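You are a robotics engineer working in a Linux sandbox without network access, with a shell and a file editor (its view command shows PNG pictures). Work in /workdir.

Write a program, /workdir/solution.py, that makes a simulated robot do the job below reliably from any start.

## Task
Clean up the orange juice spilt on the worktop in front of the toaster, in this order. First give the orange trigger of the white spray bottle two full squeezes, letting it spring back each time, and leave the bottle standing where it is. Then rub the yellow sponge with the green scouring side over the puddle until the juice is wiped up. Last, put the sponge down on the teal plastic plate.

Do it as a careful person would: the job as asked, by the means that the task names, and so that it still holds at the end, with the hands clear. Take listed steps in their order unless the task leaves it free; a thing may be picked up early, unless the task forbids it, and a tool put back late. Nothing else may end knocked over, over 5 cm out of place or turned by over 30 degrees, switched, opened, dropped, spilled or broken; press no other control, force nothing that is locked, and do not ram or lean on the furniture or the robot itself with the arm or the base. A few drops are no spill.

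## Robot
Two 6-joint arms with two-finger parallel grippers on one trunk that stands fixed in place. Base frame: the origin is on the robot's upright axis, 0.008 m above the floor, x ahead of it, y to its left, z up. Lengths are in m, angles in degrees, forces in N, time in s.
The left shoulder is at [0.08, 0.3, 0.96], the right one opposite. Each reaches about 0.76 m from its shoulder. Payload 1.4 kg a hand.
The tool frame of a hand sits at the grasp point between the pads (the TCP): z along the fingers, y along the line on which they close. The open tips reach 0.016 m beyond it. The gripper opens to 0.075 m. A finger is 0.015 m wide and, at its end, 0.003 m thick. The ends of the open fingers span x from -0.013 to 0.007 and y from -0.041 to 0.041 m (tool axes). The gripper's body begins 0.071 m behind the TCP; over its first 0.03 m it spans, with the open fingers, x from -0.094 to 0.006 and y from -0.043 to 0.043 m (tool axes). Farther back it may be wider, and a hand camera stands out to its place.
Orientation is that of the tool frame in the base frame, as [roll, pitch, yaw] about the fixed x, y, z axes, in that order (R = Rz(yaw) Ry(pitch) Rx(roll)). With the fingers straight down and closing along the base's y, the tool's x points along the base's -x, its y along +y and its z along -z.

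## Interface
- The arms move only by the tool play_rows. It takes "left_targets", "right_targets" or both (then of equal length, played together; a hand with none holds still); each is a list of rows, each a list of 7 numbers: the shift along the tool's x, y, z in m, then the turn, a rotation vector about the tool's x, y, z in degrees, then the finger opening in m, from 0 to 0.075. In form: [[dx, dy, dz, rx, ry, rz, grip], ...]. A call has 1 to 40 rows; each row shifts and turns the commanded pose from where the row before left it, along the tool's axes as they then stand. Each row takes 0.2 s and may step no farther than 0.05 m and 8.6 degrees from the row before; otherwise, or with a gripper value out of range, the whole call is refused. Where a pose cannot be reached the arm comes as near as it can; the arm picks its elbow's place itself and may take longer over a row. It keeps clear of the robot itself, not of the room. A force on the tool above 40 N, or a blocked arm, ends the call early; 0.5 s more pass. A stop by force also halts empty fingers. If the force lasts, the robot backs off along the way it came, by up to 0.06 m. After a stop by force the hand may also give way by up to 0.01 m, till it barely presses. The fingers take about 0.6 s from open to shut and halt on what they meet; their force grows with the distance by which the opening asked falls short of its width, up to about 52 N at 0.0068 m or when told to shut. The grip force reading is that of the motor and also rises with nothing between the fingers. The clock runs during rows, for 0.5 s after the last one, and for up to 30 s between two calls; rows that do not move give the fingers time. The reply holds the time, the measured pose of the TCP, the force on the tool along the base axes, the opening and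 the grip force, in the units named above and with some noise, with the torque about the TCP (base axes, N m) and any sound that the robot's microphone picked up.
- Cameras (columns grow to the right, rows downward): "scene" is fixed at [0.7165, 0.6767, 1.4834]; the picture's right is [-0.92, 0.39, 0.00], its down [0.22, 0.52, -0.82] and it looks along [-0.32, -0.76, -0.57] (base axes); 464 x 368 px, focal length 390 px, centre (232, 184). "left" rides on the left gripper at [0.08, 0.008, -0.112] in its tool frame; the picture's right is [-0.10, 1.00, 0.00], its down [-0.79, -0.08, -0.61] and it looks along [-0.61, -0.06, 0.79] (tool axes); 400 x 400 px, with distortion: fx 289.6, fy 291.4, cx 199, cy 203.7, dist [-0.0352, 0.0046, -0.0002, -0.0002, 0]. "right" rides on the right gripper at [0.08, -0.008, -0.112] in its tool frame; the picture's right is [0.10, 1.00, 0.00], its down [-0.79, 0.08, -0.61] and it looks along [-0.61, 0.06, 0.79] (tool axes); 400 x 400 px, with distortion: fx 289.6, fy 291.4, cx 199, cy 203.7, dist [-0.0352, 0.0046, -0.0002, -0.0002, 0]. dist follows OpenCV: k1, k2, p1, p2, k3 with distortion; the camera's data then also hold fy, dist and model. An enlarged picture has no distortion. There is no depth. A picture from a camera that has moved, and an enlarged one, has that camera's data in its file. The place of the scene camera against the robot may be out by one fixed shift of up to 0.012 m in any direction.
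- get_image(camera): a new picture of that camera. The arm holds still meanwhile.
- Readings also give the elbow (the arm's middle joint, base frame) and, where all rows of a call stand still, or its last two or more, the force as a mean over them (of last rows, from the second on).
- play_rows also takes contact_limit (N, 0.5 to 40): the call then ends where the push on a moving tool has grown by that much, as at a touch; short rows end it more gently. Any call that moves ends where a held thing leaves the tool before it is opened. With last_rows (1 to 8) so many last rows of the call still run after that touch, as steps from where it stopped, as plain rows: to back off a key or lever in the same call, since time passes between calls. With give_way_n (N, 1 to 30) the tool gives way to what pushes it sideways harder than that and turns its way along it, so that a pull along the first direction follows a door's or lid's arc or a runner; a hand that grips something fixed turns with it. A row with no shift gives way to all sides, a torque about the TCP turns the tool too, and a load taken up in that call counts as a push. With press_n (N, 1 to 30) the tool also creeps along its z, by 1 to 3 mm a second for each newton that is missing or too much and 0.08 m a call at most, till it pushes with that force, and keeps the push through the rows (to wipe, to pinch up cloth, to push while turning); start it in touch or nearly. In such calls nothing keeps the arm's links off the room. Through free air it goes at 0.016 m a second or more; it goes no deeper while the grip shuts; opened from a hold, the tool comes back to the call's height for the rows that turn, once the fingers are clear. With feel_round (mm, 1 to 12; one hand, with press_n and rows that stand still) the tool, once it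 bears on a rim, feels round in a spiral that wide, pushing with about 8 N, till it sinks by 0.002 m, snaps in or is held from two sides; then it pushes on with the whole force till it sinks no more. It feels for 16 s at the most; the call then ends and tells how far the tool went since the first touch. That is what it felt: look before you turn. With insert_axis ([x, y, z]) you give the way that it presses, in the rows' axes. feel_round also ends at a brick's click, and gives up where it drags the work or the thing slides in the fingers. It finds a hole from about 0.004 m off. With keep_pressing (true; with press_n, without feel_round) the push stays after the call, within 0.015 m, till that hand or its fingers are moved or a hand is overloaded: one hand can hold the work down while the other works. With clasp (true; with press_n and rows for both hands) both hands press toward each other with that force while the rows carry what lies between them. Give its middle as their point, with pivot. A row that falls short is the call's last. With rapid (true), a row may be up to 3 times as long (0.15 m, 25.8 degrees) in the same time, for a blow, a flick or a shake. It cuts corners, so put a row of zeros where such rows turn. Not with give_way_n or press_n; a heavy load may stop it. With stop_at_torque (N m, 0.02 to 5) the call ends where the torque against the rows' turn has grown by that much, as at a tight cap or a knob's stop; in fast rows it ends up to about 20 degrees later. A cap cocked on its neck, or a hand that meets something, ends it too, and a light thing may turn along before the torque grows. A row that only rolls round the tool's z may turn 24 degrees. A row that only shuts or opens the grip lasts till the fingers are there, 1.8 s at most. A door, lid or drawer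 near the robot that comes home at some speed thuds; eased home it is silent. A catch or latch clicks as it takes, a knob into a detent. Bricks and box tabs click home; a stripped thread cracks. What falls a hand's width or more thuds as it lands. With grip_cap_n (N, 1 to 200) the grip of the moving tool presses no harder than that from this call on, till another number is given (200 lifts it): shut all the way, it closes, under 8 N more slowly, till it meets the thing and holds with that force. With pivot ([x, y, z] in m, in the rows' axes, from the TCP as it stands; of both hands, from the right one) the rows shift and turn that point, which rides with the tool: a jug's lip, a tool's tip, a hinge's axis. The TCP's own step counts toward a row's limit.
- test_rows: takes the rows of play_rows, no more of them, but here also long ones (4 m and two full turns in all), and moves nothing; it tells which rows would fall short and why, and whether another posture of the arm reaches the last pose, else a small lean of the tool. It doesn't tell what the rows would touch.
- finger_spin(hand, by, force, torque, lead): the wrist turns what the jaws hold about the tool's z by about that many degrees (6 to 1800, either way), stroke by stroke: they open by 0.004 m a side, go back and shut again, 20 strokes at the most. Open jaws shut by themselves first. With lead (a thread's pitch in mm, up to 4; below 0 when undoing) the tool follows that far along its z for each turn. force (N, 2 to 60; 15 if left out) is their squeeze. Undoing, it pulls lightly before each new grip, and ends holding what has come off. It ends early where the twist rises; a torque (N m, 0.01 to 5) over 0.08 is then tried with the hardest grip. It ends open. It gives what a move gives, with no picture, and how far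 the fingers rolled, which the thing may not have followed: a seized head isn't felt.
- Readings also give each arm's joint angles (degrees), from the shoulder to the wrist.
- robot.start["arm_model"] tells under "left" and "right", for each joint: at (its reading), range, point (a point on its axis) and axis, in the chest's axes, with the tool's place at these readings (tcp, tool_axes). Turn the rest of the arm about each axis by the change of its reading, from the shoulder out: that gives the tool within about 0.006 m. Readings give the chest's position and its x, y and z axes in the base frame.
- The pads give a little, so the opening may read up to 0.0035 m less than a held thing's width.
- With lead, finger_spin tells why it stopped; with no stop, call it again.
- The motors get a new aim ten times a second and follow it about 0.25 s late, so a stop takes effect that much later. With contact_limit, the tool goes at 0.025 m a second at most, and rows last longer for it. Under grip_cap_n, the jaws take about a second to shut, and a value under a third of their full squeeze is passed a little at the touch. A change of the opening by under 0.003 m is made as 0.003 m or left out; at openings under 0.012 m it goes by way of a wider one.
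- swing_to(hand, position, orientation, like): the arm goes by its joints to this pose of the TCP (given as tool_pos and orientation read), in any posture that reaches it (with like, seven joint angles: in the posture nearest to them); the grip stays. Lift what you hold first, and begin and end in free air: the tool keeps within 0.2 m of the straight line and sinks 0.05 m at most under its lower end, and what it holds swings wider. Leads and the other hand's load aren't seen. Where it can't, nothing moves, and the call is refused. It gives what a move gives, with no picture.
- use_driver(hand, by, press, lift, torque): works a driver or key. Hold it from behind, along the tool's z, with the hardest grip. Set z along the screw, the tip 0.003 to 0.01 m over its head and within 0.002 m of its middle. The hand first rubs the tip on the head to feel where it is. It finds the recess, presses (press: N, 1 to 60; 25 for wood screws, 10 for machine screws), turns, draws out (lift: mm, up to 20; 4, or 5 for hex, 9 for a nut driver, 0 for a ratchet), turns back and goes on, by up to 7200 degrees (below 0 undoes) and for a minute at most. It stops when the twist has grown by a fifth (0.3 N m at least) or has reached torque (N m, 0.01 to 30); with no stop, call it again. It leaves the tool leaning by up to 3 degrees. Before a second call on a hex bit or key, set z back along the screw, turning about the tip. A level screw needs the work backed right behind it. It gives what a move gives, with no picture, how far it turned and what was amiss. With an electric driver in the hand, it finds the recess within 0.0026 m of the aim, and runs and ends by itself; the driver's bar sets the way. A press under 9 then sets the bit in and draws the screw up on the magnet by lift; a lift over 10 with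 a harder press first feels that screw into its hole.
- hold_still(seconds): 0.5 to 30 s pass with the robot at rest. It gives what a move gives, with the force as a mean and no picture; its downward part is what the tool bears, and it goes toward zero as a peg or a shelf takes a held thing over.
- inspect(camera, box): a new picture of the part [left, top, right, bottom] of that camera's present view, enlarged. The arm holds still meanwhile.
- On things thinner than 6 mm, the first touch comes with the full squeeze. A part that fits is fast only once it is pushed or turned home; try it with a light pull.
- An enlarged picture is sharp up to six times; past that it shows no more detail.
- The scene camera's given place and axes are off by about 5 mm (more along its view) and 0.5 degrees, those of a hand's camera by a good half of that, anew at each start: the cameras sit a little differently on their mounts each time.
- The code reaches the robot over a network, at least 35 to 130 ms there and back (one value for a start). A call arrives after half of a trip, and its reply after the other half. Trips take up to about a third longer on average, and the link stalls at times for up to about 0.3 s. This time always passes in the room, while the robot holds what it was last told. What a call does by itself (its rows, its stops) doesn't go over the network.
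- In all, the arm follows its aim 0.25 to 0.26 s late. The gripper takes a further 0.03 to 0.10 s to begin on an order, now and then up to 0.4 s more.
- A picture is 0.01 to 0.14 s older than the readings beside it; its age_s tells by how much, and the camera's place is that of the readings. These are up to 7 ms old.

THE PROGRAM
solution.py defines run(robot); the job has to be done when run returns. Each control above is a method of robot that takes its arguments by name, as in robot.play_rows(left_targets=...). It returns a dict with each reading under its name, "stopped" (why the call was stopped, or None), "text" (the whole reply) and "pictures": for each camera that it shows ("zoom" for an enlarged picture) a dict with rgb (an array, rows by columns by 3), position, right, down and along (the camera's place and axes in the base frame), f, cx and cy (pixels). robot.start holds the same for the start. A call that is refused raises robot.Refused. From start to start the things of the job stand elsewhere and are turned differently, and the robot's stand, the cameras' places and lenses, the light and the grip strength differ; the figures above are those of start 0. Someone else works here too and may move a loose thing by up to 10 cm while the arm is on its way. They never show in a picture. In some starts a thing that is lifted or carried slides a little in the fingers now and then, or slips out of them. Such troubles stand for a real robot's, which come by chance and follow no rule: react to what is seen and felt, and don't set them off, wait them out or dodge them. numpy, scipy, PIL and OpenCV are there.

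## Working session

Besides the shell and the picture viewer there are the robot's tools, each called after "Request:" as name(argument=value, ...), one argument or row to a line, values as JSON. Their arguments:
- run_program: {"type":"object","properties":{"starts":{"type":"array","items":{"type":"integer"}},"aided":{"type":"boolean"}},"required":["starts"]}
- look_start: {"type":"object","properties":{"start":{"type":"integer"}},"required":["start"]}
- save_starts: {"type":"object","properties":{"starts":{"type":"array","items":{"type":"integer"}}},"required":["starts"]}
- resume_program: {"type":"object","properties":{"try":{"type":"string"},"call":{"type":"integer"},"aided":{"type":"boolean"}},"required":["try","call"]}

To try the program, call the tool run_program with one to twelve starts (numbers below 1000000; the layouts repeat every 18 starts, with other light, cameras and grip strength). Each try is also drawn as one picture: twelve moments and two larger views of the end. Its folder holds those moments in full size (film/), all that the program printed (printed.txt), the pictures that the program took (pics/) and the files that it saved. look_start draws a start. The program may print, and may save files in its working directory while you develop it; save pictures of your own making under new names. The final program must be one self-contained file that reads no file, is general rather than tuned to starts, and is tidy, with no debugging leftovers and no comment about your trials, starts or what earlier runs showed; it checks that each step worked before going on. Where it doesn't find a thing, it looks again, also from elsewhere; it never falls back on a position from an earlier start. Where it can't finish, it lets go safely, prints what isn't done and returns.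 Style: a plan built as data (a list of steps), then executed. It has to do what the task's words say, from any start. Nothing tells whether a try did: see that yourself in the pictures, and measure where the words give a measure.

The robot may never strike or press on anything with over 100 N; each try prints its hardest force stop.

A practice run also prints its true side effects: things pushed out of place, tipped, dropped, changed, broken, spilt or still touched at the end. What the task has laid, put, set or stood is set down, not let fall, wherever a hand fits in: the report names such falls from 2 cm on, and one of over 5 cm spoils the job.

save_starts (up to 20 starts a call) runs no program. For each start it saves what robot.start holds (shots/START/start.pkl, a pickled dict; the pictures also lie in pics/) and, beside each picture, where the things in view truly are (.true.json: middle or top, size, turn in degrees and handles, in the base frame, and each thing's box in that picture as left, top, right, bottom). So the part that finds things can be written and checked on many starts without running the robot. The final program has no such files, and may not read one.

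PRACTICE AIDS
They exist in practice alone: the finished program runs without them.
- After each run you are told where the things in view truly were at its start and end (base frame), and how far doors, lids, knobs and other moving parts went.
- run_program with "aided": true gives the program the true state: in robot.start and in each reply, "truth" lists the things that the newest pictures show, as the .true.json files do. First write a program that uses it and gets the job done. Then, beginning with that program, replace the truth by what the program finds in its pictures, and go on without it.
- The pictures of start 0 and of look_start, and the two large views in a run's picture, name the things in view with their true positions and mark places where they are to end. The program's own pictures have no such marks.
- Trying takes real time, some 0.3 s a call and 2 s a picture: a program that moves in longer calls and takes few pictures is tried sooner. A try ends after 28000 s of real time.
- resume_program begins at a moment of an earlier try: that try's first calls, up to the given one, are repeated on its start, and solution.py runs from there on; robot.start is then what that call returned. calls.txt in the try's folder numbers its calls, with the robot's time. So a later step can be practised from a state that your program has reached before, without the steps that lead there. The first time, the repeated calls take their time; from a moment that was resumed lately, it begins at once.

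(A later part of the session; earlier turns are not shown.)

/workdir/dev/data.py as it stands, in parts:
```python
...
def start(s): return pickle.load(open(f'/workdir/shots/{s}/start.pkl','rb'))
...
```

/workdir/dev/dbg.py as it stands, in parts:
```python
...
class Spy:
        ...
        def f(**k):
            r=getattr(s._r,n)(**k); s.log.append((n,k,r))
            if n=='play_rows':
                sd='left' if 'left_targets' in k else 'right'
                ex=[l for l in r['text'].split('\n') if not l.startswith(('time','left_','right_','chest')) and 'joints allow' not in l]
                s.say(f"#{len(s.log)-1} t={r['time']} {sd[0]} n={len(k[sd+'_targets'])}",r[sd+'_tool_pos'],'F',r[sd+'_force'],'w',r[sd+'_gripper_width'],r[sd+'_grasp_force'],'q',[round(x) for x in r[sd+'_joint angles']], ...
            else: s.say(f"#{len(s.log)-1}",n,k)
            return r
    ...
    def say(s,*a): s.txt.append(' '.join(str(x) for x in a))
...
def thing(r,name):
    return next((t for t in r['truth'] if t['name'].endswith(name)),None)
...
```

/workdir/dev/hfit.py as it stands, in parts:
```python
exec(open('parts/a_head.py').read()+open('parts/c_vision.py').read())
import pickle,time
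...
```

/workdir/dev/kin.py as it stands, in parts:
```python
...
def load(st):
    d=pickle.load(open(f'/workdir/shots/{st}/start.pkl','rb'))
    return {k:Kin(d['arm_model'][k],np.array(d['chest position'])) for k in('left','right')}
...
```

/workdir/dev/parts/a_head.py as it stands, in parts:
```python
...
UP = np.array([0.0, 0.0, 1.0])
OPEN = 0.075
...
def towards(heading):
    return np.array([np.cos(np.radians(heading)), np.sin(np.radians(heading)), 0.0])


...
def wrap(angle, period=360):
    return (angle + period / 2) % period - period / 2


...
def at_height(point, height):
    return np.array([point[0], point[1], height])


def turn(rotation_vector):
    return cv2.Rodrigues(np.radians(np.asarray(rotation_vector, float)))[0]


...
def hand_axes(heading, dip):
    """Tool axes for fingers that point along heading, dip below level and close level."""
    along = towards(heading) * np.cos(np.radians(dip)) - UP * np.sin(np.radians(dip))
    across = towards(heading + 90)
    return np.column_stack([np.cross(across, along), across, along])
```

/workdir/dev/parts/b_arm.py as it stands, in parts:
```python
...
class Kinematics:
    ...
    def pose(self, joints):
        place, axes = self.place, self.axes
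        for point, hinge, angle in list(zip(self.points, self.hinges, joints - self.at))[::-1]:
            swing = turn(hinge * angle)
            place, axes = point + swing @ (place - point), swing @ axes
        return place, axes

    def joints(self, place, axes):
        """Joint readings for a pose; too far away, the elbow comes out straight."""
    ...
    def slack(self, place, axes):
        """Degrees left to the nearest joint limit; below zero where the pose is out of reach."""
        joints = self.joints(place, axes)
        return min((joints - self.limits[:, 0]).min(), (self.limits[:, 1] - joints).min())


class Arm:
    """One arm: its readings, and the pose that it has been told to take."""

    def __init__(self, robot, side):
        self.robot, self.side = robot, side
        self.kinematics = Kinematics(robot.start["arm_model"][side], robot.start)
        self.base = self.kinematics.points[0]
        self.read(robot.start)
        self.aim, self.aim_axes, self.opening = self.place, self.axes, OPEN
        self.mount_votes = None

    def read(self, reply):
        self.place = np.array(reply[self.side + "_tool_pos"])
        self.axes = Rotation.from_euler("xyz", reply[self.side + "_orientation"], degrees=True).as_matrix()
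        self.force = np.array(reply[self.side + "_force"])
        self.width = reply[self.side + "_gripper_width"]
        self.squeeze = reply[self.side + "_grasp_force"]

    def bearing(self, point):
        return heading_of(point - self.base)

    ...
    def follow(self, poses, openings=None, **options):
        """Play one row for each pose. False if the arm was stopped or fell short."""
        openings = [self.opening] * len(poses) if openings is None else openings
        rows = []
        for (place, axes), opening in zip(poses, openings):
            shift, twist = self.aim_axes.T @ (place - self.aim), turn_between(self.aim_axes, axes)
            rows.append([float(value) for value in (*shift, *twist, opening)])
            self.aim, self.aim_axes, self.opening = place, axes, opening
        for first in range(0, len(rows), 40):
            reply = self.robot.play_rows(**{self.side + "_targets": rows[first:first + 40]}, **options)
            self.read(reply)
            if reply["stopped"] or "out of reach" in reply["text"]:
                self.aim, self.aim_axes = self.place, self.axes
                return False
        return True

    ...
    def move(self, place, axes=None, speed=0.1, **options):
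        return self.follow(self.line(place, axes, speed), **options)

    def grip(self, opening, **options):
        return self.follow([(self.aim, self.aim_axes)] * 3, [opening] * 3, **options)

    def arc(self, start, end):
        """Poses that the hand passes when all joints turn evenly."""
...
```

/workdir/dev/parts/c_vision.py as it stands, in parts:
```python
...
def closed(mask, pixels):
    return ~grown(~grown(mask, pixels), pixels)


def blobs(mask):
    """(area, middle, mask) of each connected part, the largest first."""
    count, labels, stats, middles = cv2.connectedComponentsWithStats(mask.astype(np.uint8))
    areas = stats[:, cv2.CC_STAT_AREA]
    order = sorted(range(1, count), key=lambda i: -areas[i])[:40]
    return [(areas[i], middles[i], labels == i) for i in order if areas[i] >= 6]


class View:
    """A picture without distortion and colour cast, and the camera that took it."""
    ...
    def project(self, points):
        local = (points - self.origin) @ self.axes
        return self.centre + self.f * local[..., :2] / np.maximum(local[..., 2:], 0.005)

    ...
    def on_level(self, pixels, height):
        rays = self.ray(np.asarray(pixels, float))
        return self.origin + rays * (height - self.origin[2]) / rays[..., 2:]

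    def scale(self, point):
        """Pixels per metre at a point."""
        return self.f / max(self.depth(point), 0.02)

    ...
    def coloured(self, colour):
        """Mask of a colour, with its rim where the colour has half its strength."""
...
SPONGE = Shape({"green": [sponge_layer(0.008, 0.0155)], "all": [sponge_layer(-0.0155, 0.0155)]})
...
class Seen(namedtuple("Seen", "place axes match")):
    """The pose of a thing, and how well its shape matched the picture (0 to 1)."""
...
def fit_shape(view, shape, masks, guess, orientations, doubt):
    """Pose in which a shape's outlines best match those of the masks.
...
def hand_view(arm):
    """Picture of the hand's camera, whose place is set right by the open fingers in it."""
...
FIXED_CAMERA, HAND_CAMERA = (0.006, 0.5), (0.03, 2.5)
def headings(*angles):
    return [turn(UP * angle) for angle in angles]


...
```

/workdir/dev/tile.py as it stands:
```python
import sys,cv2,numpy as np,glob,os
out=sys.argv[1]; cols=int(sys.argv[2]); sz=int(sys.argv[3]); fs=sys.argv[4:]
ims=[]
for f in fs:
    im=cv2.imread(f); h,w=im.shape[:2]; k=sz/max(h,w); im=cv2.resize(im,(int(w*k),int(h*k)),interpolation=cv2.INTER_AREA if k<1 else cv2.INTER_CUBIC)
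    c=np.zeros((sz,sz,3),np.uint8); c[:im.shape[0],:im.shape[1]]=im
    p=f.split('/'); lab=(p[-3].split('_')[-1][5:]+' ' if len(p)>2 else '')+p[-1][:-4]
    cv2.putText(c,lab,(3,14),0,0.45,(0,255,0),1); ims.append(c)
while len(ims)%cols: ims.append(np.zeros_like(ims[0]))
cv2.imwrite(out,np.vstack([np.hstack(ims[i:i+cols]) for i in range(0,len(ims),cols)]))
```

View /workdir/dev/t.png

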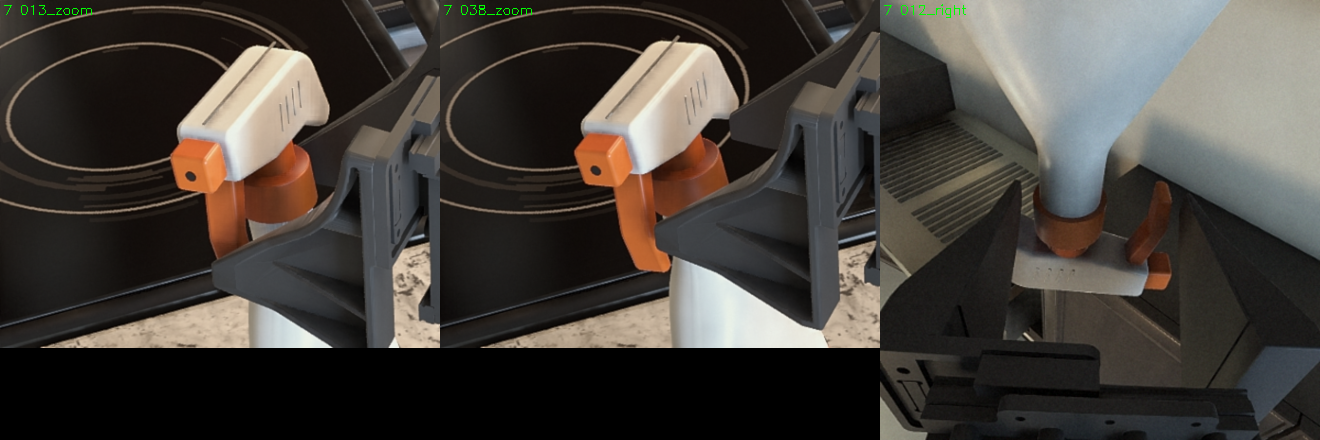

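```bash
cd /workdir/dev; cat > lag.py <<'E'
exec(open('parts/a_head.py').read()+open('parts/b_arm.py').read())
import pickle,sys
np.set_printoptions(suppress=True,linewidth=200,formatter={'float':lambda x:'%6.2f'%x})
class Rb: pass
for run in sys.argv[1:]:
    L=pickle.load(open(run+'/log.pkl','rb')); rb=Rb(); rb.start=L[0][2]; A={s:Arm(rb,s) for s in('left','right')}; J=[0,1,3,4,5,6]
    print(run)
    for i,(n,k,r) in enumerate(L):
        if n!='play_rows': continue
        a=A['left' if 'left_targets' in k else 'right']; q0=a.kinematics.joints(a.aim,a.aim_axes); r0=a.kinematics.joints(a.place,a.axes)
        for row in k[a.side+'_targets']: a.aim=a.aim+a.aim_axes@row[:3]; a.aim_axes=a.aim_axes@turn(row[3:6])
        a.read(r); qc=a.kinematics.joints(a.aim,a.aim_axes); qr=a.kinematics.joints(a.place,a.axes)
        if i<44: print('%2d'%i,'dcmd',(qc-q0)[J],'dread',(qr-r0)[J],'lag',(qc-qr)[J])
E
python3 lag.py ../runs/009_start7;  python3 lag.py ../runs/008_start5 | head -12
```

```text
../runs/009_start7
 1 dcmd [  0.01  -7.12  -7.42  14.54   0.00   0.01] dread [ -0.06  -6.72  -6.77  14.29   0.00  -0.06] lag [  0.07  -0.40  -0.64   0.25  -0.00   0.07]
 2 dcmd [  0.22 -34.08  10.20  -6.02  -0.40   0.22] dread [ -0.10 -33.98   9.05  -5.26  -0.55   0.04] lag [  0.39  -0.50   0.51  -0.51   0.14   0.25]
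 3 dcmd [ 33.97  30.73  11.75 -121.52  64.75 -17.33] dread [ 34.12  29.44  11.92 -120.94  64.67 -16.60] lag [  0.24   0.79   0.34  -1.08   0.21  -0.48]
 5 dcmd [ -7.82   4.89  -8.35   7.59  -7.48   4.71] dread [ -7.37   4.87  -7.17   6.27  -6.77   4.05] lag [ -0.21   0.81  -0.83   0.23  -0.50   0.18]
 7 dcmd [ -0.30   0.61  -0.27  -0.23  -0.29   0.14] dread [ -0.31   0.83  -0.57   0.09  -0.39   0.15] lag [ -0.20   0.59  -0.52  -0.09  -0.40   0.17]
 9 dcmd [ -3.55   2.76  -4.90   3.40  -3.44   1.52] dread [ -3.36   2.61  -4.61   3.18  -3.16   1.50] lag [ -0.39   0.74  -0.81   0.13  -0.68   0.19]
12 dcmd [  5.20  -4.04   7.01  -4.91   5.04  -2.33] dread [  4.73  -2.70   5.83  -3.91   4.16  -1.70] lag [  0.08  -0.60   0.37  -0.87   0.19  -0.44]
13 dcmd [ -1.61   0.26  -1.96   2.37  -1.55   0.79] dread [ -1.28   0.01  -0.87   1.31  -0.96   0.15] lag [ -0.25  -0.35  -0.73   0.19  -0.40   0.20]
15 dcmd [ -0.09  -0.47  -0.77   1.28  -0.08   0.04] dread [ -0.15  -0.16  -0.81   1.25  -0.04  -0.03] lag [ -0.18  -0.67  -0.68   0.21  -0.44   0.26]
17 dcmd [ -3.46   2.45  -5.53   4.31  -3.35   1.49] dread [ -3.32   1.50  -5.57   5.43  -3.18   1.87] lag [ -0.32   0.27  -0.64  -0.91  -0.61  -0.12]
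19 dcmd [  5.25  -4.22   7.01  -4.76   5.08  -2.36] dread [  4.66  -3.30   5.67  -4.43   4.10  -1.95] lag [  0.27  -0.65   0.70  -1.23   0.37  -0.54]
20 dcmd [ -1.74   2.55   0.42  -2.24  -1.68   0.85] dread [ -1.25   1.35   0.54  -2.74  -0.81   0.10] lag [ -0.22   0.56   0.57  -0.74  -0.49   0.22]
22 dcmd [ -0.09   0.56   0.46  -0.99  -0.09   0.04] dread [ -0.10   0.46   0.58  -0.82  -0.08   0.09] lag [ -0.21   0.66   0.46  -0.91  -0.49   0.17]
24 dcmd [ -3.47   3.18  -4.80   2.84  -3.36   1.49] dread [ -3.52   3.19  -3.87   1.79  -3.43   1.47] lag [ -0.15   0.64  -0.47   0.14  -0.43   0.19]
26 dcmd [  5.20  -3.99   7.01  -4.96   5.04  -2.33] dread [  4.77  -2.64   6.05  -3.90   4.33  -1.63] lag [  0.28  -0.70   0.48  -0.92   0.28  -0.51]
27 dcmd [ -1.56  -0.50  -4.03   5.19  -1.51   0.77] dread [ -1.25  -0.54  -2.94   4.13  -0.92   0.17] lag [ -0.04  -0.67  -0.61   0.14  -0.31   0.08]
29 dcmd [  0.06  -0.53  -1.14   1.64   0.06  -0.03] dread [  0.05  -0.65  -1.08   1.74  -0.05   0.06] lag [ -0.03  -0.54  -0.67   0.04  -0.20  -0.01]
31 dcmd [ -3.32   2.75  -5.29   3.73  -3.22   1.44] dread [ -3.03   1.76  -5.42   3.82  -2.79   1.25] lag [ -0.32   0.45  -0.54  -0.06  -0.63   0.19]
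34 dcmd [  5.22  -4.36   7.13  -4.77   5.05  -2.39] dread [  4.64  -3.17   6.03  -3.80   4.06  -1.68] lag [  0.26  -0.73   0.57  -1.03   0.37  -0.52]
35 dcmd [ -1.89   3.12   1.34  -3.66  -1.82   0.94] dread [ -1.42   1.67   1.60  -3.87  -0.96   0.23] lag [ -0.21   0.71   0.31  -0.81  -0.49   0.19]
37 dcmd [ -0.16   0.83   0.21  -0.97  -0.15   0.07] dread [ -0.16   0.90   0.20  -0.99  -0.26   0.06] lag [ -0.20   0.64   0.32  -0.80  -0.39   0.21]
39 dcmd [ -3.53   2.80  -4.67   3.12  -3.43   1.52] dread [ -3.49   2.89  -4.17   2.34  -3.30   1.47] lag [ -0.24   0.55  -0.18  -0.02  -0.52   0.26]
41 dcmd [  5.18  -4.05   7.06  -4.94   5.02  -2.33] dread [  4.71  -2.81   6.24  -3.90   4.27  -1.57] lag [  0.22  -0.69   0.64  -1.06   0.23  -0.50]
42 dcmd [ -1.50  -0.98  -5.09   6.69  -1.45   0.74] dread [ -1.11  -0.91  -4.14   5.69  -0.89   0.16] lag [ -0.16  -0.76  -0.30  -0.07  -0.33   0.08]
../runs/008_start5
 1 dcmd [  0.02  -8.30  -8.87  17.17   0.00   0.02] dread [  0.00  -7.88  -7.86  16.55   0.01   0.00] lag [  0.02  -0.42  -1.01   0.62  -0.01   0.02]
 2 dcmd [-59.75 -14.05 -13.29  -2.36  -0.30   0.35] dread [-58.86 -14.35 -13.56  -1.38   0.08   0.70] lag [ -0.88  -0.11  -0.73  -0.36  -0.38  -0.33]
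 3 dcmd [  0.00  -8.35  -8.91  17.25  -0.00   0.00] dread [ -0.16  -8.01  -8.09  16.80   0.00  -0.06] lag [  0.16  -0.34  -0.82   0.46  -0.00   0.06]
 4 dcmd [  0.20 -14.14 -13.26  -2.70  -0.00   0.30] dread [  0.20 -14.09 -13.54  -1.77  -0.18   0.04] lag [  0.16  -0.39  -0.54  -0.47   0.17   0.32]
 5 dcmd [ 33.28   8.77  19.39 -73.62  69.68  13.67] dread [ 33.09   7.65  18.82 -74.12  69.23  13.68] lag [  0.35   0.72   0.03   0.03   0.63   0.30]
 7 dcmd [ -7.12   7.10  -1.91  -8.76  -6.94  -3.89] dread [ -6.81   7.50  -1.41  -8.23  -6.30  -3.31] lag [  0.05   0.33  -0.47  -0.50  -0.01  -0.28]
 9 dcmd [ -3.57   1.76  -2.81  -0.11  -3.51  -1.33] dread [ -3.45   1.57  -2.80  -0.34  -3.37  -1.31] lag [ -0.07   0.51  -0.48  -0.27  -0.15  -0.29]
11 dcmd [ -0.05  -0.09   0.51  -0.44  -0.05  -0.02] dread [ -0.06   0.03   0.06  -0.30  -0.05  -0.07] lag [ -0.06   0.40  -0.03  -0.41  -0.15  -0.24]
13 dcmd [ -2.63   2.18  -1.22  -1.64  -2.59  -0.81] dread [ -2.67   1.86  -0.69  -1.15  -2.67  -0.74] lag [ -0.02   0.71  -0.55  -0.90  -0.08  -0.31]
15 dcmd [ -2.10   2.34  -2.94   0.13  -2.07  -0.57] dread [ -2.24   2.29  -2.62  -0.17  -2.02  -0.57] lag [  0.13   0.77  -0.88  -0.60  -0.13  -0.30]
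17 dcmd [  0.00   0.00  -0.00   0.00   0.00   0.00] dread [ -0.03   0.05  -0.02  -0.29  -0.31  -0.24] lag [  0.16   0.71  -0.86  -0.31   0.18  -0.06]
```

```bash
cd /workdir/dev; python3 - <<'E'
s=open('parts/b_arm.py').read()
s=s.replace('''class Arm:
    """One arm: its readings, and the pose that it has been told to take."""
''','''class Arm:
    """One arm: its readings, and the pose that it has been told to take."""

    FRICTION_LAG = np.array([0.25, 0.62, 1.0, 0.58, 0.5, 0.35, 0.33])
''')
s=s.replace("        self.mount_votes = None\n","        self.mount_votes = None\n        self.lag = np.zeros(7)      # how far friction holds each joint behind its aim\n")
s=s.replace('''            self.aim, self.aim_axes, self.opening = place, axes, opening
''','''            change = self.kinematics.joints(place, axes) - self.kinematics.joints(self.aim, self.aim_axes)
            self.lag = np.clip(self.lag + change, -self.FRICTION_LAG, self.FRICTION_LAG)
            self.aim, self.aim_axes, self.opening = place, axes, opening
''')
s=s.replace('''    def grip(''','''    def settle(self, place, axes, speed=0.06, within=0.0012, tries=3):
        """Bring the reading to a pose in free air, aiming past it by the joints' lag and sag."""
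        joints, limits = self.kinematics.joints, self.kinematics.limits
        for _ in range(tries):
            way = joints(place, axes) - joints(self.place, self.axes)
            lag = np.where(np.abs(way) > 0.1, np.sign(way) * self.FRICTION_LAG, self.lag)
            aim = joints(self.aim, self.aim_axes) + way + lag - self.lag
            self.move(*self.kinematics.pose(np.clip(aim, limits[:, 0] + 0.6, limits[:, 1] - 0.6)), speed)
            if np.linalg.norm(self.place - place) < within:
                break

    def grip(''')
open('parts/b_arm.py','w').write(s)
s=open('parts/c_vision.py').read()
s+='''def fit_sponge(view, green, height, doubt):
    guess = view.on_level(np.argwhere(green).mean(axis=0)[::-1], height + 0.015) - UP * 0.015
    both = closed(green | view.coloured("yellow"), 1 + 0.002 * view.scale(guess)) & ~view.hidden
    whole = np.any([blob for _, _, blob in blobs(both) if (blob & green).any()], axis=0)
    return fit_shape(view, SPONGE, {"green": green, "all": whole}, guess, headings(0, 45, 90, 135), doubt)


'''
open('parts/c_vision.py','w').write(s)
E
cat > e5.py <<'E'
def park(arm,az):
    arm.move(arm.aim+UP*max(0,0.96-arm.aim[2])-towards(arm.bearing(arm.aim))*0.02)
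    arm.follow(arm.arc((arm.aim,arm.aim_axes),(at_height(arm.base+towards(az)*0.27,1.08),hand_axes(az,60))))
def zoom(robot,X,rad):
    v=View(robot.start['pictures']['scene']); u,vv=v.project(X); h=max(31,rad*v.scale(X)); w=h*464/368
    return View(robot.inspect(camera='scene',box=[int(max(0,u-w)),int(max(0,vv-h)),int(min(464,u+w)),int(min(368,vv+h))])['pictures']['zoom'],v.cast)
def run(robot):
    s=robot.start; L,R=Arm(robot,'left'),Arm(robot,'right')
    c0=np.array(thing(s,'sponge')['centre']); pud=np.array([.545,.028,.919])
    park(L,0); zoom(robot,pud,.08)
    sp=Seen(c0,turn(UP*-29),1); dip=55; h=-29
    def look(tag):
        v=hand_view(L); g=np.any([b for a,m,b in blobs(v.coloured('green')) if a>100],axis=0); f=fit_sponge(v,g,c0[2],HAND_CAMERA); t=thing(robot.log[-1][2],'sponge') or {}
        say('>',tag,((f.place-c0)*1e3).round(1),round(wrap(f.heading,180),1),np.degrees(f.axes[:2,2]).round(1),round(f.match,2),'in tool',(L.axes.T@(f.place-L.place)*1e3).round(1),t.get('centre'),t.get('top_z'))
        return f
    def grasp(): return sp.place-towards(h)*0.01+UP*0.007
    L.follow(L.arc((L.aim,L.aim_axes),(grasp()+UP*.07-towards(h)*.05,hand_axes(h,dip+5)))); sp=look('far'); h=wrap(sp.heading,180)
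    L.settle(grasp()+UP*.04-towards(h)*.02,hand_axes(h,dip)); sp=look('near'); h=wrap(sp.heading,180); A=hand_axes(h,dip)
    L.settle(grasp()+UP*.03,A); look('over')
    L.settle(grasp(),A); look('at')
    for w in(.062,.056,.05,.044): L.grip(w)
    look('held')
    z=L.place[2]
    L.move(L.aim+UP*.03); look('lifted')
    p=at_height(pud-towards(h)*.01,z)
    L.move(p+UP*.02); 
    for dz in(.01,.005,0,-.005,-.01,-.015,-.02): L.move(p+UP*dz); say('dz',dz)
    zoom(robot,pud,.08)
    L.move(p-UP*.02+[0,.04,0],speed=.06); L.move(p+UP*.04+[0,.06,0]);  L.move(p+UP*.06-towards(h)*.12); hand_view(L); zoom(robot,pud,.08)
    L.move(p+UP*.02+[0,.05,0]); L.move(p-UP*.02+[0,.05,0])
    for dx in(-.02,0,.02):
        for dy in(-.05,.05): L.move(p-UP*.02+[dx,dy,0],speed=.06)
    L.move(p+UP*.04+[0,.06,0]);  L.move(p+UP*.06-towards(h)*.12); hand_view(L); zoom(robot,pud,.08)
E
cat parts/a_head.py parts/b_arm.py parts/c_vision.py e5.py dbg.py > ../solution.py
```

```text
(no output)
```

Request:
run_program(
  starts=[14],
  aided=true,
)

```text
start 14: the program ran to its end; ended at 56 s after 49 calls; force stops 0; side effects: sponge is still touched; picture: runs/010_start14/film.png
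truly, at the start (base frame, m): second spray bottle trigger middle [0.588, -0.146, 1.144], turned to -0.0 degrees (shut 0.0, open 20.0); sponge middle [0.525, 0.141, 0.935]; plastic plate middle [0.59, 0.364, 0.93], turned 89.0 degrees; spray bottle middle [0.568, -0.177, 1.054], turned -123.0 degrees; pot cupboard left door middle [0.415, 0.251, 0.491], turned to 0.0 degrees (shut 0.0, open 105.0); egg cup middle [0.723, -0.231, 0.947], turned -83.0 degrees; pot cupboard right door middle [0.421, -0.175, 0.491], turned to 12.5 degrees (shut 0.0, open 105.0); left browning slider middle [0.72, 0.157, 0.963], slid to 0.027 (shut 0.0, open 0.054)
truly, at the end (base frame, m): second spray bottle trigger middle [0.588, -0.146, 1.144], turned to -0.0 degrees (shut 0.0, open 20.0); sponge middle [0.449, 0.075, 0.992]; plastic plate middle [0.59, 0.364, 0.93], turned 89.0 degrees; spray bottle middle [0.568, -0.177, 1.054], turned -123.0 degrees; left browning slider middle [0.72, 0.157, 0.963], slid to 0.027 (shut 0.0, open 0.054); left cancel key middle [0.756, 0.161, 1.113], slid to -0.0 (shut 0.0, open 0.002); left toaster lever middle [0.819, 0.168, 1.05], slid to -0.0 (shut 0.0, open 0.068); right toaster lever middle [0.835, 0.035, 1.05], slid to -0.0 (shut 0.0, open 0.068); egg cup middle [0.723, -0.231, 0.947], turned -83.0 degrees; pot cupboard right door middle [0.421, -0.175, 0.491], turned to 12.5 degrees (shut 0.0, open 105.0); toaster middle [0.857, 0.105, 1.015], turned -83.0 degrees
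truly, parts that move: second spray bottle trigger turns from 0 (shut) to 20 (open) degrees: -0 at the start, -0 to -0 on the way, -0 at the end; pot cupboard left door turns from 0 (shut) to 105 (open) degrees: 0 at the start, 0 to 0 on the way, 0 at the end; pot cupboard right door turns from 0 (shut) to 105 (open) degrees: 12.5 at the start, 12.5 to 12.5 on the way, 12.5 at the end; left browning slider slides from 0 (shut) to 54 (open) mm: 27 at the start, 27 to 27 on the way, 27 at the end; left cancel key slides from 0 (shut) to 2 (open) mm: -0 at the start, -0 to -0 on the way, -0 at the end; left toaster lever slides from 0 (shut) to 68 (open) mm: -0 at the start, -0 to -0 on the way, -0 at the end; right toaster lever slides from 0 (shut) to 68 (open) mm: -0 at the start, -0 to -0 on the way, -0 at the end; timer clear key slides from 0 (shut) to 2 (open) mm: -0 at the start, -0 to -0 on the way, -0 at the end
```

```bash
cd /workdir; D=$(ls -d runs/* | tail -1); grep -v 'get_image\|inspect' $D/trace.txt | sed 's/ q \[[^]]*\]//'; python3 dev/tile.py dev/t.png 4 340 $(ls $D/pics/*.png | tail -n +4)
```

```text
#1 t=1.4 l n=4 [0.2747, 0.2512, 0.9565] F [-0.5, 1.3, -2.0] w 0.075 0.2   
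#2 t=3.6 l n=8 [0.3289, 0.2978, 1.0761] F [-2.5, -1.3, -4.2] w 0.075 0.0   
#4 t=6.2 l n=9 [0.469, 0.1734, 1.0115] F [-7.4, 2.1, -3.7] w 0.075 0.1   
> far [-9.8  5.7 -2.9] -29.9 [ 3.5 -0.8] 0.98 in tool [-7.5 -1.2 95.3] [0.525, 0.141, 0.935] 0.951
#6 t=8.0 l n=3 [0.4882, 0.1608, 0.9774] F [4.2, -1.0, 0.8] w 0.075 0.1   
#7 t=8.9 l n=1 [0.4896, 0.1626, 0.9804] F [-7.5, 1.8, -2.9] w 0.075 0.2   
#8 t=9.7 l n=1 [0.4907, 0.1625, 0.9773] F [0.8, -0.7, 1.6] w 0.075 0.0   
> near [-5.1  6.8 -5.6] -29.2 [ 3.  -1.5] 0.94 in tool [ 0.9  1.9 58. ] [0.525, 0.141, 0.935] 0.951
#10 t=11.4 l n=3 [0.5095, 0.1521, 0.9686] F [-8.4, 2.6, -2.4] w 0.075 0.0   
#11 t=12.2 l n=1 [0.5122, 0.153, 0.9663] F [-3.1, -0.5, 0.6] w 0.075 0.1   
> over [-3.5  6.6 -4.7] -29.4 [ 2.9 -1.3] 0.9 in tool [12.  -0.2 35.6] [0.525, 0.141, 0.935] 0.951
#13 t=14.2 l n=4 [0.5102, 0.1551, 0.935] F [1.2, 0.5, 1.9] w 0.075 0.1   
#14 t=15.1 l n=2 [0.5135, 0.1515, 0.9374] F [-2.9, 1.4, 0.5] w 0.075 0.0   
#15 t=15.9 l n=1 [0.508, 0.1531, 0.9342] F [6.0, -0.6, 0.9] w 0.075 0.2   
> at [ 18.9 -12.  -31. ] 58.8 [2.2 1.8] 0.57 in tool [-18.8  -3.3  49.2] [0.525, 0.141, 0.935] 0.951
#17 t=17.9 l n=3 [0.5079, 0.1531, 0.9341] F [4.4, -0.8, 0.1] w 0.0622 1.1   
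#18 t=19.7 l n=3 [0.5085, 0.1534, 0.9343] F [0.4, 0.5, -0.5] w 0.0564 3.5  stopped in row 1 (left hand): the held thing left the tool; the commanded pose is now the measured one ['stopped in row 1 (left hand): the held thing left the tool; the commanded pose is now the measured one']
#19 t=21.1 l n=3 [0.5085, 0.1533, 0.9343] F [0.5, -0.4, -0.3] w 0.0492 5.4  stopped in row 2 (left hand): the held thing left the tool; the commanded pose is now the measured one ['stopped in row 2 (left hand): the held thing left the tool; the commanded pose is now the measured one']
#20 t=21.8 l n=3 [0.5094, 0.1529, 0.935] F [2.4, 0.6, 0.9] w 0.0448 6.2  stopped in row 1 (left hand): the held thing left the tool; the commanded pose is now the measured one ['stopped in row 1 (left hand): the held thing left the tool; the commanded pose is now the measured one']
> held [ -2.5  -7.1 -15.8] -48.3 [12.3 -2.3] 0.86 in tool [ -8.2 -10.1  24.7] [0.526, 0.14, 0.935] 0.952
#22 t=23.0 l n=2 [0.5085, 0.1538, 0.9565] F [-2.6, 1.7, -2.5] w 0.0448 6.5   
> lifted [8.4 3.2 0.3] -16.4 [ 8.  -9.1] 0.68 in tool [-10.3   3.9  32.2] [0.526, 0.141, 0.955] 0.973
#24 t=25.3 l n=7 [0.536, 0.0341, 0.9583] F [-10.4, 7.2, -3.1] w 0.0448 6.4   
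#25 t=26.1 l n=1 [0.5364, 0.0334, 0.9524] F [3.4, -2.0, 2.5] w 0.0448 5.7   
dz 0.01
#26 t=26.9 l n=1 [0.5358, 0.0335, 0.9463] F [1.2, 0.0, 2.0] w 0.0448 6.1   
dz 0.005
#27 t=27.7 l n=1 [0.5358, 0.0336, 0.9413] F [1.6, -1.3, 2.5] w 0.0448 5.8   
dz 0
#28 t=28.5 l n=1 [0.5365, 0.0329, 0.9384] F [0.9, -0.1, 2.3] w 0.0448 6.0   
dz -0.005
#29 t=29.2 l n=1 [0.5377, 0.0322, 0.9364] F [4.7, -2.8, 3.5] w 0.0448 6.5   
dz -0.01
#30 t=30.1 l n=1 [0.5391, 0.0315, 0.9343] F [2.0, -0.8, 4.8] w 0.0449 6.7   
dz -0.015
#31 t=30.8 l n=1 [0.5402, 0.031, 0.9324] F [3.2, -1.4, 6.3] w 0.0449 7.1   
dz -0.02
#33 t=32.3 l n=4 [0.545, 0.0554, 0.9313] F [4.8, -5.6, 4.0] w 0.0449 6.4   
#34 t=33.7 l n=4 [0.535, 0.0894, 0.9647] F [5.4, -3.8, -1.0] w 0.0448 6.0   
#35 t=35.5 l n=6 [0.433, 0.0907, 0.9924] F [7.0, -3.6, 2.3] w 0.0448 5.3   
#38 t=37.5 l n=6 [0.5334, 0.0834, 0.958] F [-9.3, 3.9, -2.5] w 0.0448 5.5   
#39 t=38.6 l n=3 [0.5397, 0.0807, 0.9327] F [1.3, -1.5, 5.4] w 0.0449 6.6   
#40 t=41.0 l n=9 [0.5269, -0.0134, 0.9332] F [-5.6, 5.3, 1.0] w 0.0449 6.5   
#41 t=43.4 l n=9 [0.5265, 0.0657, 0.9311] F [4.4, -4.5, 3.7] w 0.0449 6.6   
#42 t=45.8 l n=9 [0.5447, -0.0128, 0.9334] F [-8.4, 7.7, 0.4] w 0.0449 6.7   
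#43 t=48.2 l n=9 [0.5448, 0.0657, 0.931] F [4.7, -4.1, 4.2] w 0.0449 6.9   
#44 t=50.7 l n=9 [0.5646, -0.0117, 0.9343] F [1.7, 1.1, 2.5] w 0.0449 6.8   
#45 t=53.1 l n=9 [0.5661, 0.0652, 0.9315] F [6.5, -4.1, 3.7] w 0.0449 6.5   
#46 t=54.5 l n=4 [0.534, 0.0895, 0.9652] F [0.8, -2.3, -1.5] w 0.0448 6.2   
#47 t=56.2 l n=6 [0.4335, 0.091, 0.994] F [5.7, -2.1, 2.6] w 0.0448 6.1   
```

View /workdir/dev/t.png

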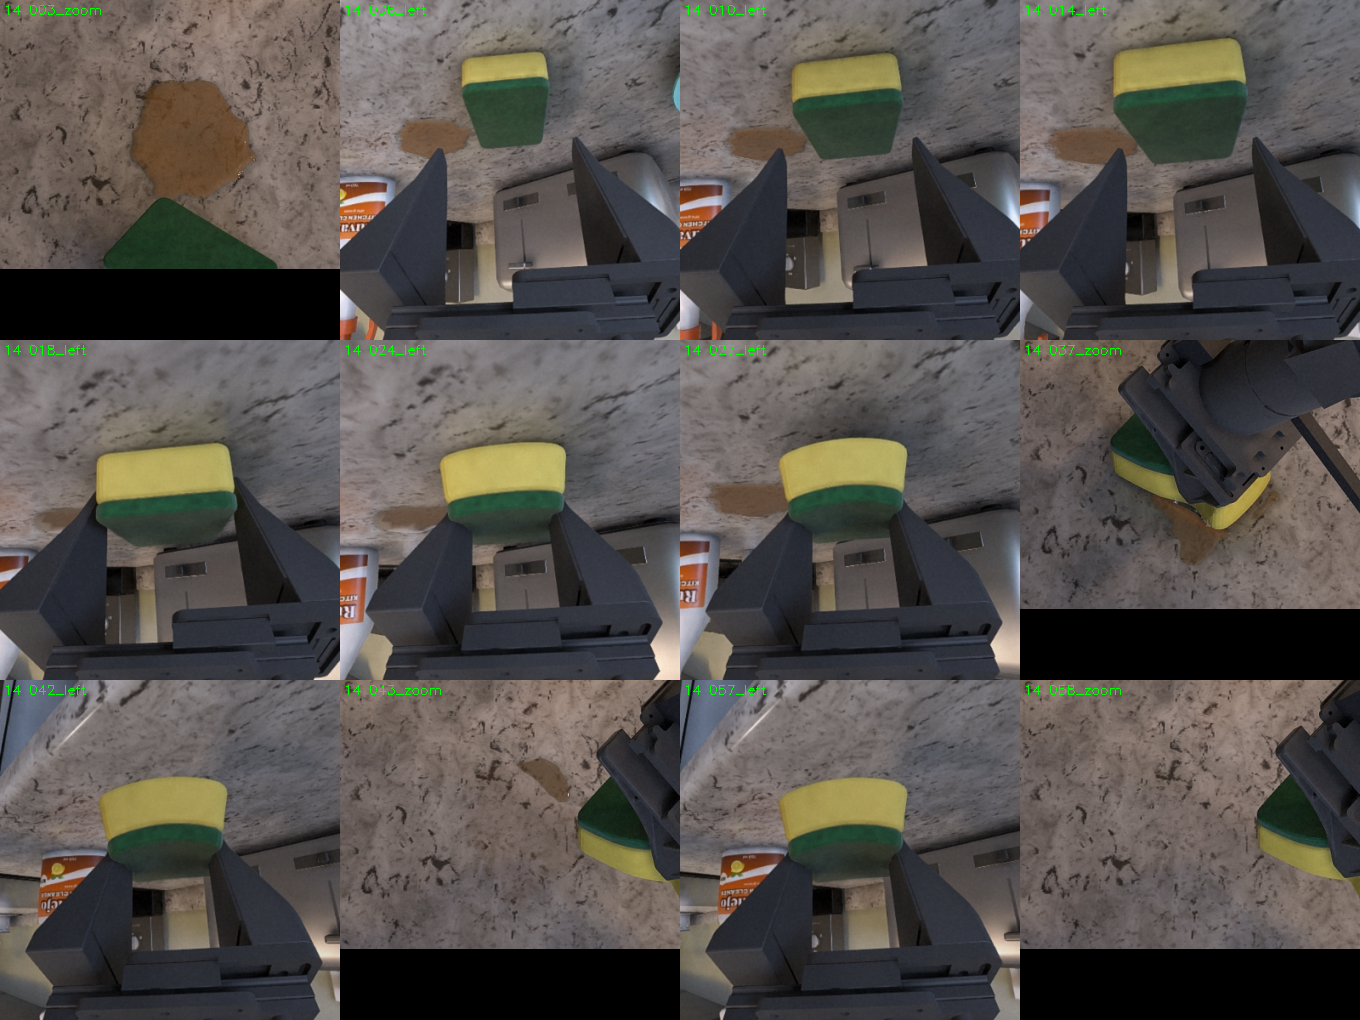

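```bash
cd /workdir/dev; sed -i 's/FRICTION_LAG = np.array(.*/FRICTION_LAG = np.array([0.17, 0.42, 0.0, 0.4, 0.33, 0.22, 0.2])/' parts/b_arm.py; python3 - <<'E'
s=open('e5.py').read().split("def run(robot):")[0]
open('e0.py','w').write(s)
E
cat > e6.py <<'E'
def run(robot):
    s=robot.start; L,R=Arm(robot,'left'),Arm(robot,'right')
    c0=np.array(thing(s,'sponge')['centre'])
    park(L,0)
    sp=Seen(c0,turn(UP*65),1); dip=33; h=L.bearing(c0)
    def look(tag):
        v=hand_view(L); g=blobs(v.coloured('green'))[0][2]; f=fit_sponge(v,g,c0[2],HAND_CAMERA); t=thing(robot.log[-1][2],'sponge') or {}
        say('>',tag,((f.place-c0)*1e3).round(1),round(wrap(f.heading,180),1),np.degrees(f.axes[:2,2]).round(1),round(f.match,2),'in tool',(L.axes.T@(f.place-L.place)*1e3).round(1),t.get('centre'),t.get('top_z'))
        return f
    A=hand_axes(h,dip); TIP=np.array([.0056,0,.0155])
    def top(): return sp.place+UP*.0155-A@TIP
    L.follow(L.arc((L.aim,L.aim_axes),(top()+UP*.05-towards(h)*.10,hand_axes(h,45)))); sp=look('far')
    L.settle(top()+UP*.015-towards(h)*.02,A); sp=look('near')
    L.grip(.06)
    say('slack',L.kinematics.slack(top(),A))
    L.settle(top()+UP*.01,A)
    L.move(L.aim-UP*.035,speed=.04); zoom(robot,c0,.1); hand_view(L)
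    p=L.aim+A@TIP
    B=hand_axes(h,45); L.move(p-towards(h)*.07-B@TIP,B,speed=.04); zoom(robot,c0,.14); hand_view(L)
    B=hand_axes(h-50,45); L.move(p-towards(h)*.14-B@TIP,B,speed=.02); zoom(robot,c0-towards(h)*.1,.14); hand_view(L)
    L.move(L.aim+UP*.06); L.grip(OPEN); L.move(L.aim-towards(h)*.06,hand_axes(h,55)); look('after')
    L.move(np.array([.62,.12,1.0]),hand_axes(-30,25)); 
    for z in np.arange(.98,.92,-.005): L.move(np.array([.62,.12,z])); say('aim z',round(z,3),'cam z',round((L.place+L.axes@[.08,.008,-.112])[2],4))
    zoom(robot,L.place-towards(-30)*.08,.12)
    L.move(L.aim+UP*.06)
E
cat parts/a_head.py parts/b_arm.py parts/c_vision.py e0.py e6.py dbg.py > ../solution.py
```

```text
(no output)
```

Request:
run_program(
  starts=[9],
  aided=true,
)

```text
start 9: the program ran to its end; ended at 42 s after 40 calls; force stops 0; side effects: sponge was laid on the spill, not wiped over it; picture: runs/011_start9/film.png
truly, at the start (base frame, m): second spray bottle trigger middle [0.613, -0.258, 1.131], turned to -0.0 degrees (shut 0.0, open 20.0); sponge middle [0.679, 0.055, 0.922]; plastic plate middle [0.542, 0.284, 0.917], turned -13.0 degrees; spray bottle middle [0.589, -0.285, 1.041], turned -131.0 degrees; egg cup middle [0.736, -0.361, 0.934], turned -91.0 degrees; pot cupboard right door middle [0.488, -0.261, 0.478], turned to 0.0 degrees (shut 0.0, open 105.0)
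truly, at the end (base frame, m): second spray bottle trigger middle [0.613, -0.258, 1.131], turned to -0.0 degrees (shut 0.0, open 20.0); sponge middle [0.634, 0.076, 0.938]; plastic plate middle [0.551, 0.284, 0.917], turned -20.0 degrees; left browning slider middle [0.787, 0.023, 0.95], slid to 0.027 (shut 0.0, open 0.054); right browning slider middle [0.784, -0.111, 0.95], slid to 0.027 (shut 0.0, open 0.054); left toaster lever middle [0.886, 0.021, 1.037], slid to -0.0 (shut 0.0, open 0.068); spray bottle middle [0.589, -0.285, 1.041], turned -131.0 degrees; smart display middle [0.929, 0.235, 0.967], turned -87.0 degrees; toaster middle [0.915, -0.047, 1.002], turned -91.0 degrees; right toaster lever middle [0.883, -0.113, 1.037], slid to -0.0 (shut 0.0, open 0.068); egg cup middle [0.736, -0.361, 0.934], turned -91.0 degrees; smart display cord middle [1.049, 0.024, 0.925]; pot cupboard right door middle [0.488, -0.261, 0.478], turned to 0.0 degrees (shut 0.0, open 105.0)
truly, parts that move: second spray bottle trigger turns from 0 (shut) to 20 (open) degrees: -0 at the start, -0 to -0 on the way, -0 at the end; pot cupboard right door turns from 0 (shut) to 105 (open) degrees: 0 at the start, 0 to 0 on the way, 0 at the end; left toaster lever slides from 0 (shut) to 68 (open) mm: -0 at the start, -0 to -0 on the way, -0 at the end; right toaster lever slides from 0 (shut) to 68 (open) mm: -0 at the start, -0 to -0 on the way, -0 at the end; left browning slider slides from 0 (shut) to 54 (open) mm: 27 at the start, 27 to 27 on the way, 27 at the end; right browning slider slides from 0 (shut) to 54 (open) mm: 27 at the start, 27 to 27 on the way, 27 at the end
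```

```bash
cd /workdir; D=$(ls -d runs/* | tail -1); grep -v 'get_image\|inspect' $D/trace.txt | sed 's/ q \[[^]]*\]//'; python3 dev/tile.py dev/t.png 4 340 $(ls $D/pics/*.png | tail -n +4)
```

```text
#1 t=1.4 l n=4 [0.2835, 0.3003, 0.9562] F [-0.5, -0.2, -2.9] w 0.075 0.1   
#2 t=3.5 l n=8 [0.3277, 0.3007, 1.0749] F [-0.6, 0.3, -3.6] w 0.075 0.1   
#3 t=6.5 l n=12 [0.5726, 0.0974, 1.0035] F [-10.6, 3.6, -3.4] w 0.075 0.0   
> far [-4.9 -1.3  4.1] 61.2 [ 1.3 -3.3] 0.94 in tool [-24.3  -3.7 132.6] [0.679, 0.055, 0.922] 0.938
#5 t=9.2 l n=8 [0.647, 0.067, 0.971] F [-12.9, 4.4, -1.9] w 0.075 0.1   
#6 t=10.0 l n=1 [0.6478, 0.0655, 0.9707] F [-2.8, 1.6, 1.0] w 0.075 0.0   
#7 t=10.8 l n=1 [0.6453, 0.0648, 0.965] F [3.8, -0.8, 2.1] w 0.075 0.0   
> near [-5.2  1.2  1.7] 61.1 [ 4.8 -5.2] 0.91 in tool [18.1  2.5 47.5] [0.679, 0.055, 0.922] 0.938
#9 t=13.1 l n=3 [0.6449, 0.0648, 0.9637] F [1.7, 0.4, 0.8] w 0.06 0.0   
slack 36.998229926334176
#10 t=14.2 l n=2 [0.6648, 0.0589, 0.9679] F [4.8, -2.1, 1.7] w 0.06 0.0   
#11 t=14.9 l n=1 [0.664, 0.06, 0.9583] F [5.2, -2.5, 3.0] w 0.06 0.0   
#12 t=15.7 l n=1 [0.6652, 0.0606, 0.9622] F [0.6, -1.3, -0.5] w 0.06 0.1   
#13 t=17.3 l n=5 [0.6735, 0.0567, 0.9511] F [2.2, -0.9, 4.1] w 0.06 0.1   
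#16 t=19.8 l n=9 [0.6161, 0.0801, 0.9454] F [3.1, -1.9, 3.5] w 0.06 0.2   
#19 t=24.0 l n=17 [0.5424, 0.1136, 0.9287] F [-8.8, 1.3, -1.7] w 0.06 0.0   
#22 t=25.4 l n=3 [0.5414, 0.1144, 0.9875] F [-12.0, 1.0, -3.1] w 0.06 0.1   
#23 t=26.8 l n=3 [0.542, 0.1147, 0.9883] F [-5.5, 0.2, -1.1] w 0.075 0.1   
#24 t=28.9 l n=8 [0.4911, 0.1371, 0.9845] F [9.0, -2.5, 1.9] w 0.075 0.0   
> after [-147.7   61.2   44.8] -36.2 [-3.   1.4] 0.6 in tool [-26.8  -4.4  40.3] [0.635, 0.076, 0.938] 0.971
#26 t=31.6 l n=7 [0.6172, 0.1177, 1.0007] F [-5.0, -0.1, 0.5] w 0.075 0.0   
#27 t=32.6 l n=2 [0.6214, 0.1178, 0.9902] F [0.0, 0.1, 1.8] w 0.075 0.0   
aim z 0.98 cam z 0.9636
#28 t=33.4 l n=1 [0.6209, 0.1178, 0.9839] F [-0.3, -0.5, 2.6] w 0.075 0.0   
aim z 0.975 cam z 0.9578
#29 t=34.2 l n=1 [0.6209, 0.1182, 0.9778] F [0.3, -0.4, 1.5] w 0.075 0.1   
aim z 0.97 cam z 0.9517
#30 t=34.9 l n=1 [0.6209, 0.1179, 0.9731] F [-0.8, -0.6, 2.3] w 0.075 0.0   
aim z 0.965 cam z 0.947
#31 t=35.7 l n=1 [0.6214, 0.118, 0.9686] F [-0.2, -0.1, 2.0] w 0.075 0.0   
aim z 0.96 cam z 0.9425
#32 t=36.5 l n=1 [0.6222, 0.1178, 0.967] F [1.5, -0.4, 4.2] w 0.075 0.0   
aim z 0.955 cam z 0.9402
#33 t=37.2 l n=1 [0.6229, 0.1177, 0.964] F [0.4, -1.2, 1.9] w 0.075 0.0   
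aim z 0.95 cam z 0.9365
#34 t=38.0 l n=1 [0.6227, 0.1178, 0.9596] F [-0.1, 0.0, 2.8] w 0.075 0.0   
aim z 0.945 cam z 0.9323
#35 t=38.8 l n=1 [0.6222, 0.118, 0.9535] F [3.6, -1.1, 2.7] w 0.075 0.1   
aim z 0.94 cam z 0.926
#36 t=39.6 l n=1 [0.622, 0.1176, 0.9498] F [0.4, 0.1, 2.4] w 0.075 0.0   
aim z 0.935 cam z 0.9225
#37 t=40.4 l n=1 [0.6231, 0.1175, 0.9515] F [0.0, -0.7, 4.3] w 0.075 0.0   
aim z 0.93 cam z 0.9228
#38 t=41.1 l n=1 [0.6245, 0.1175, 0.9524] F [-0.3, -0.3, 6.6] w 0.075 0.1   
aim z 0.925 cam z 0.9226
#40 t=42.4 l n=3 [0.6192, 0.1197, 0.9734] F [-0.8, -0.2, -2.4] w 0.075 0.0   
```

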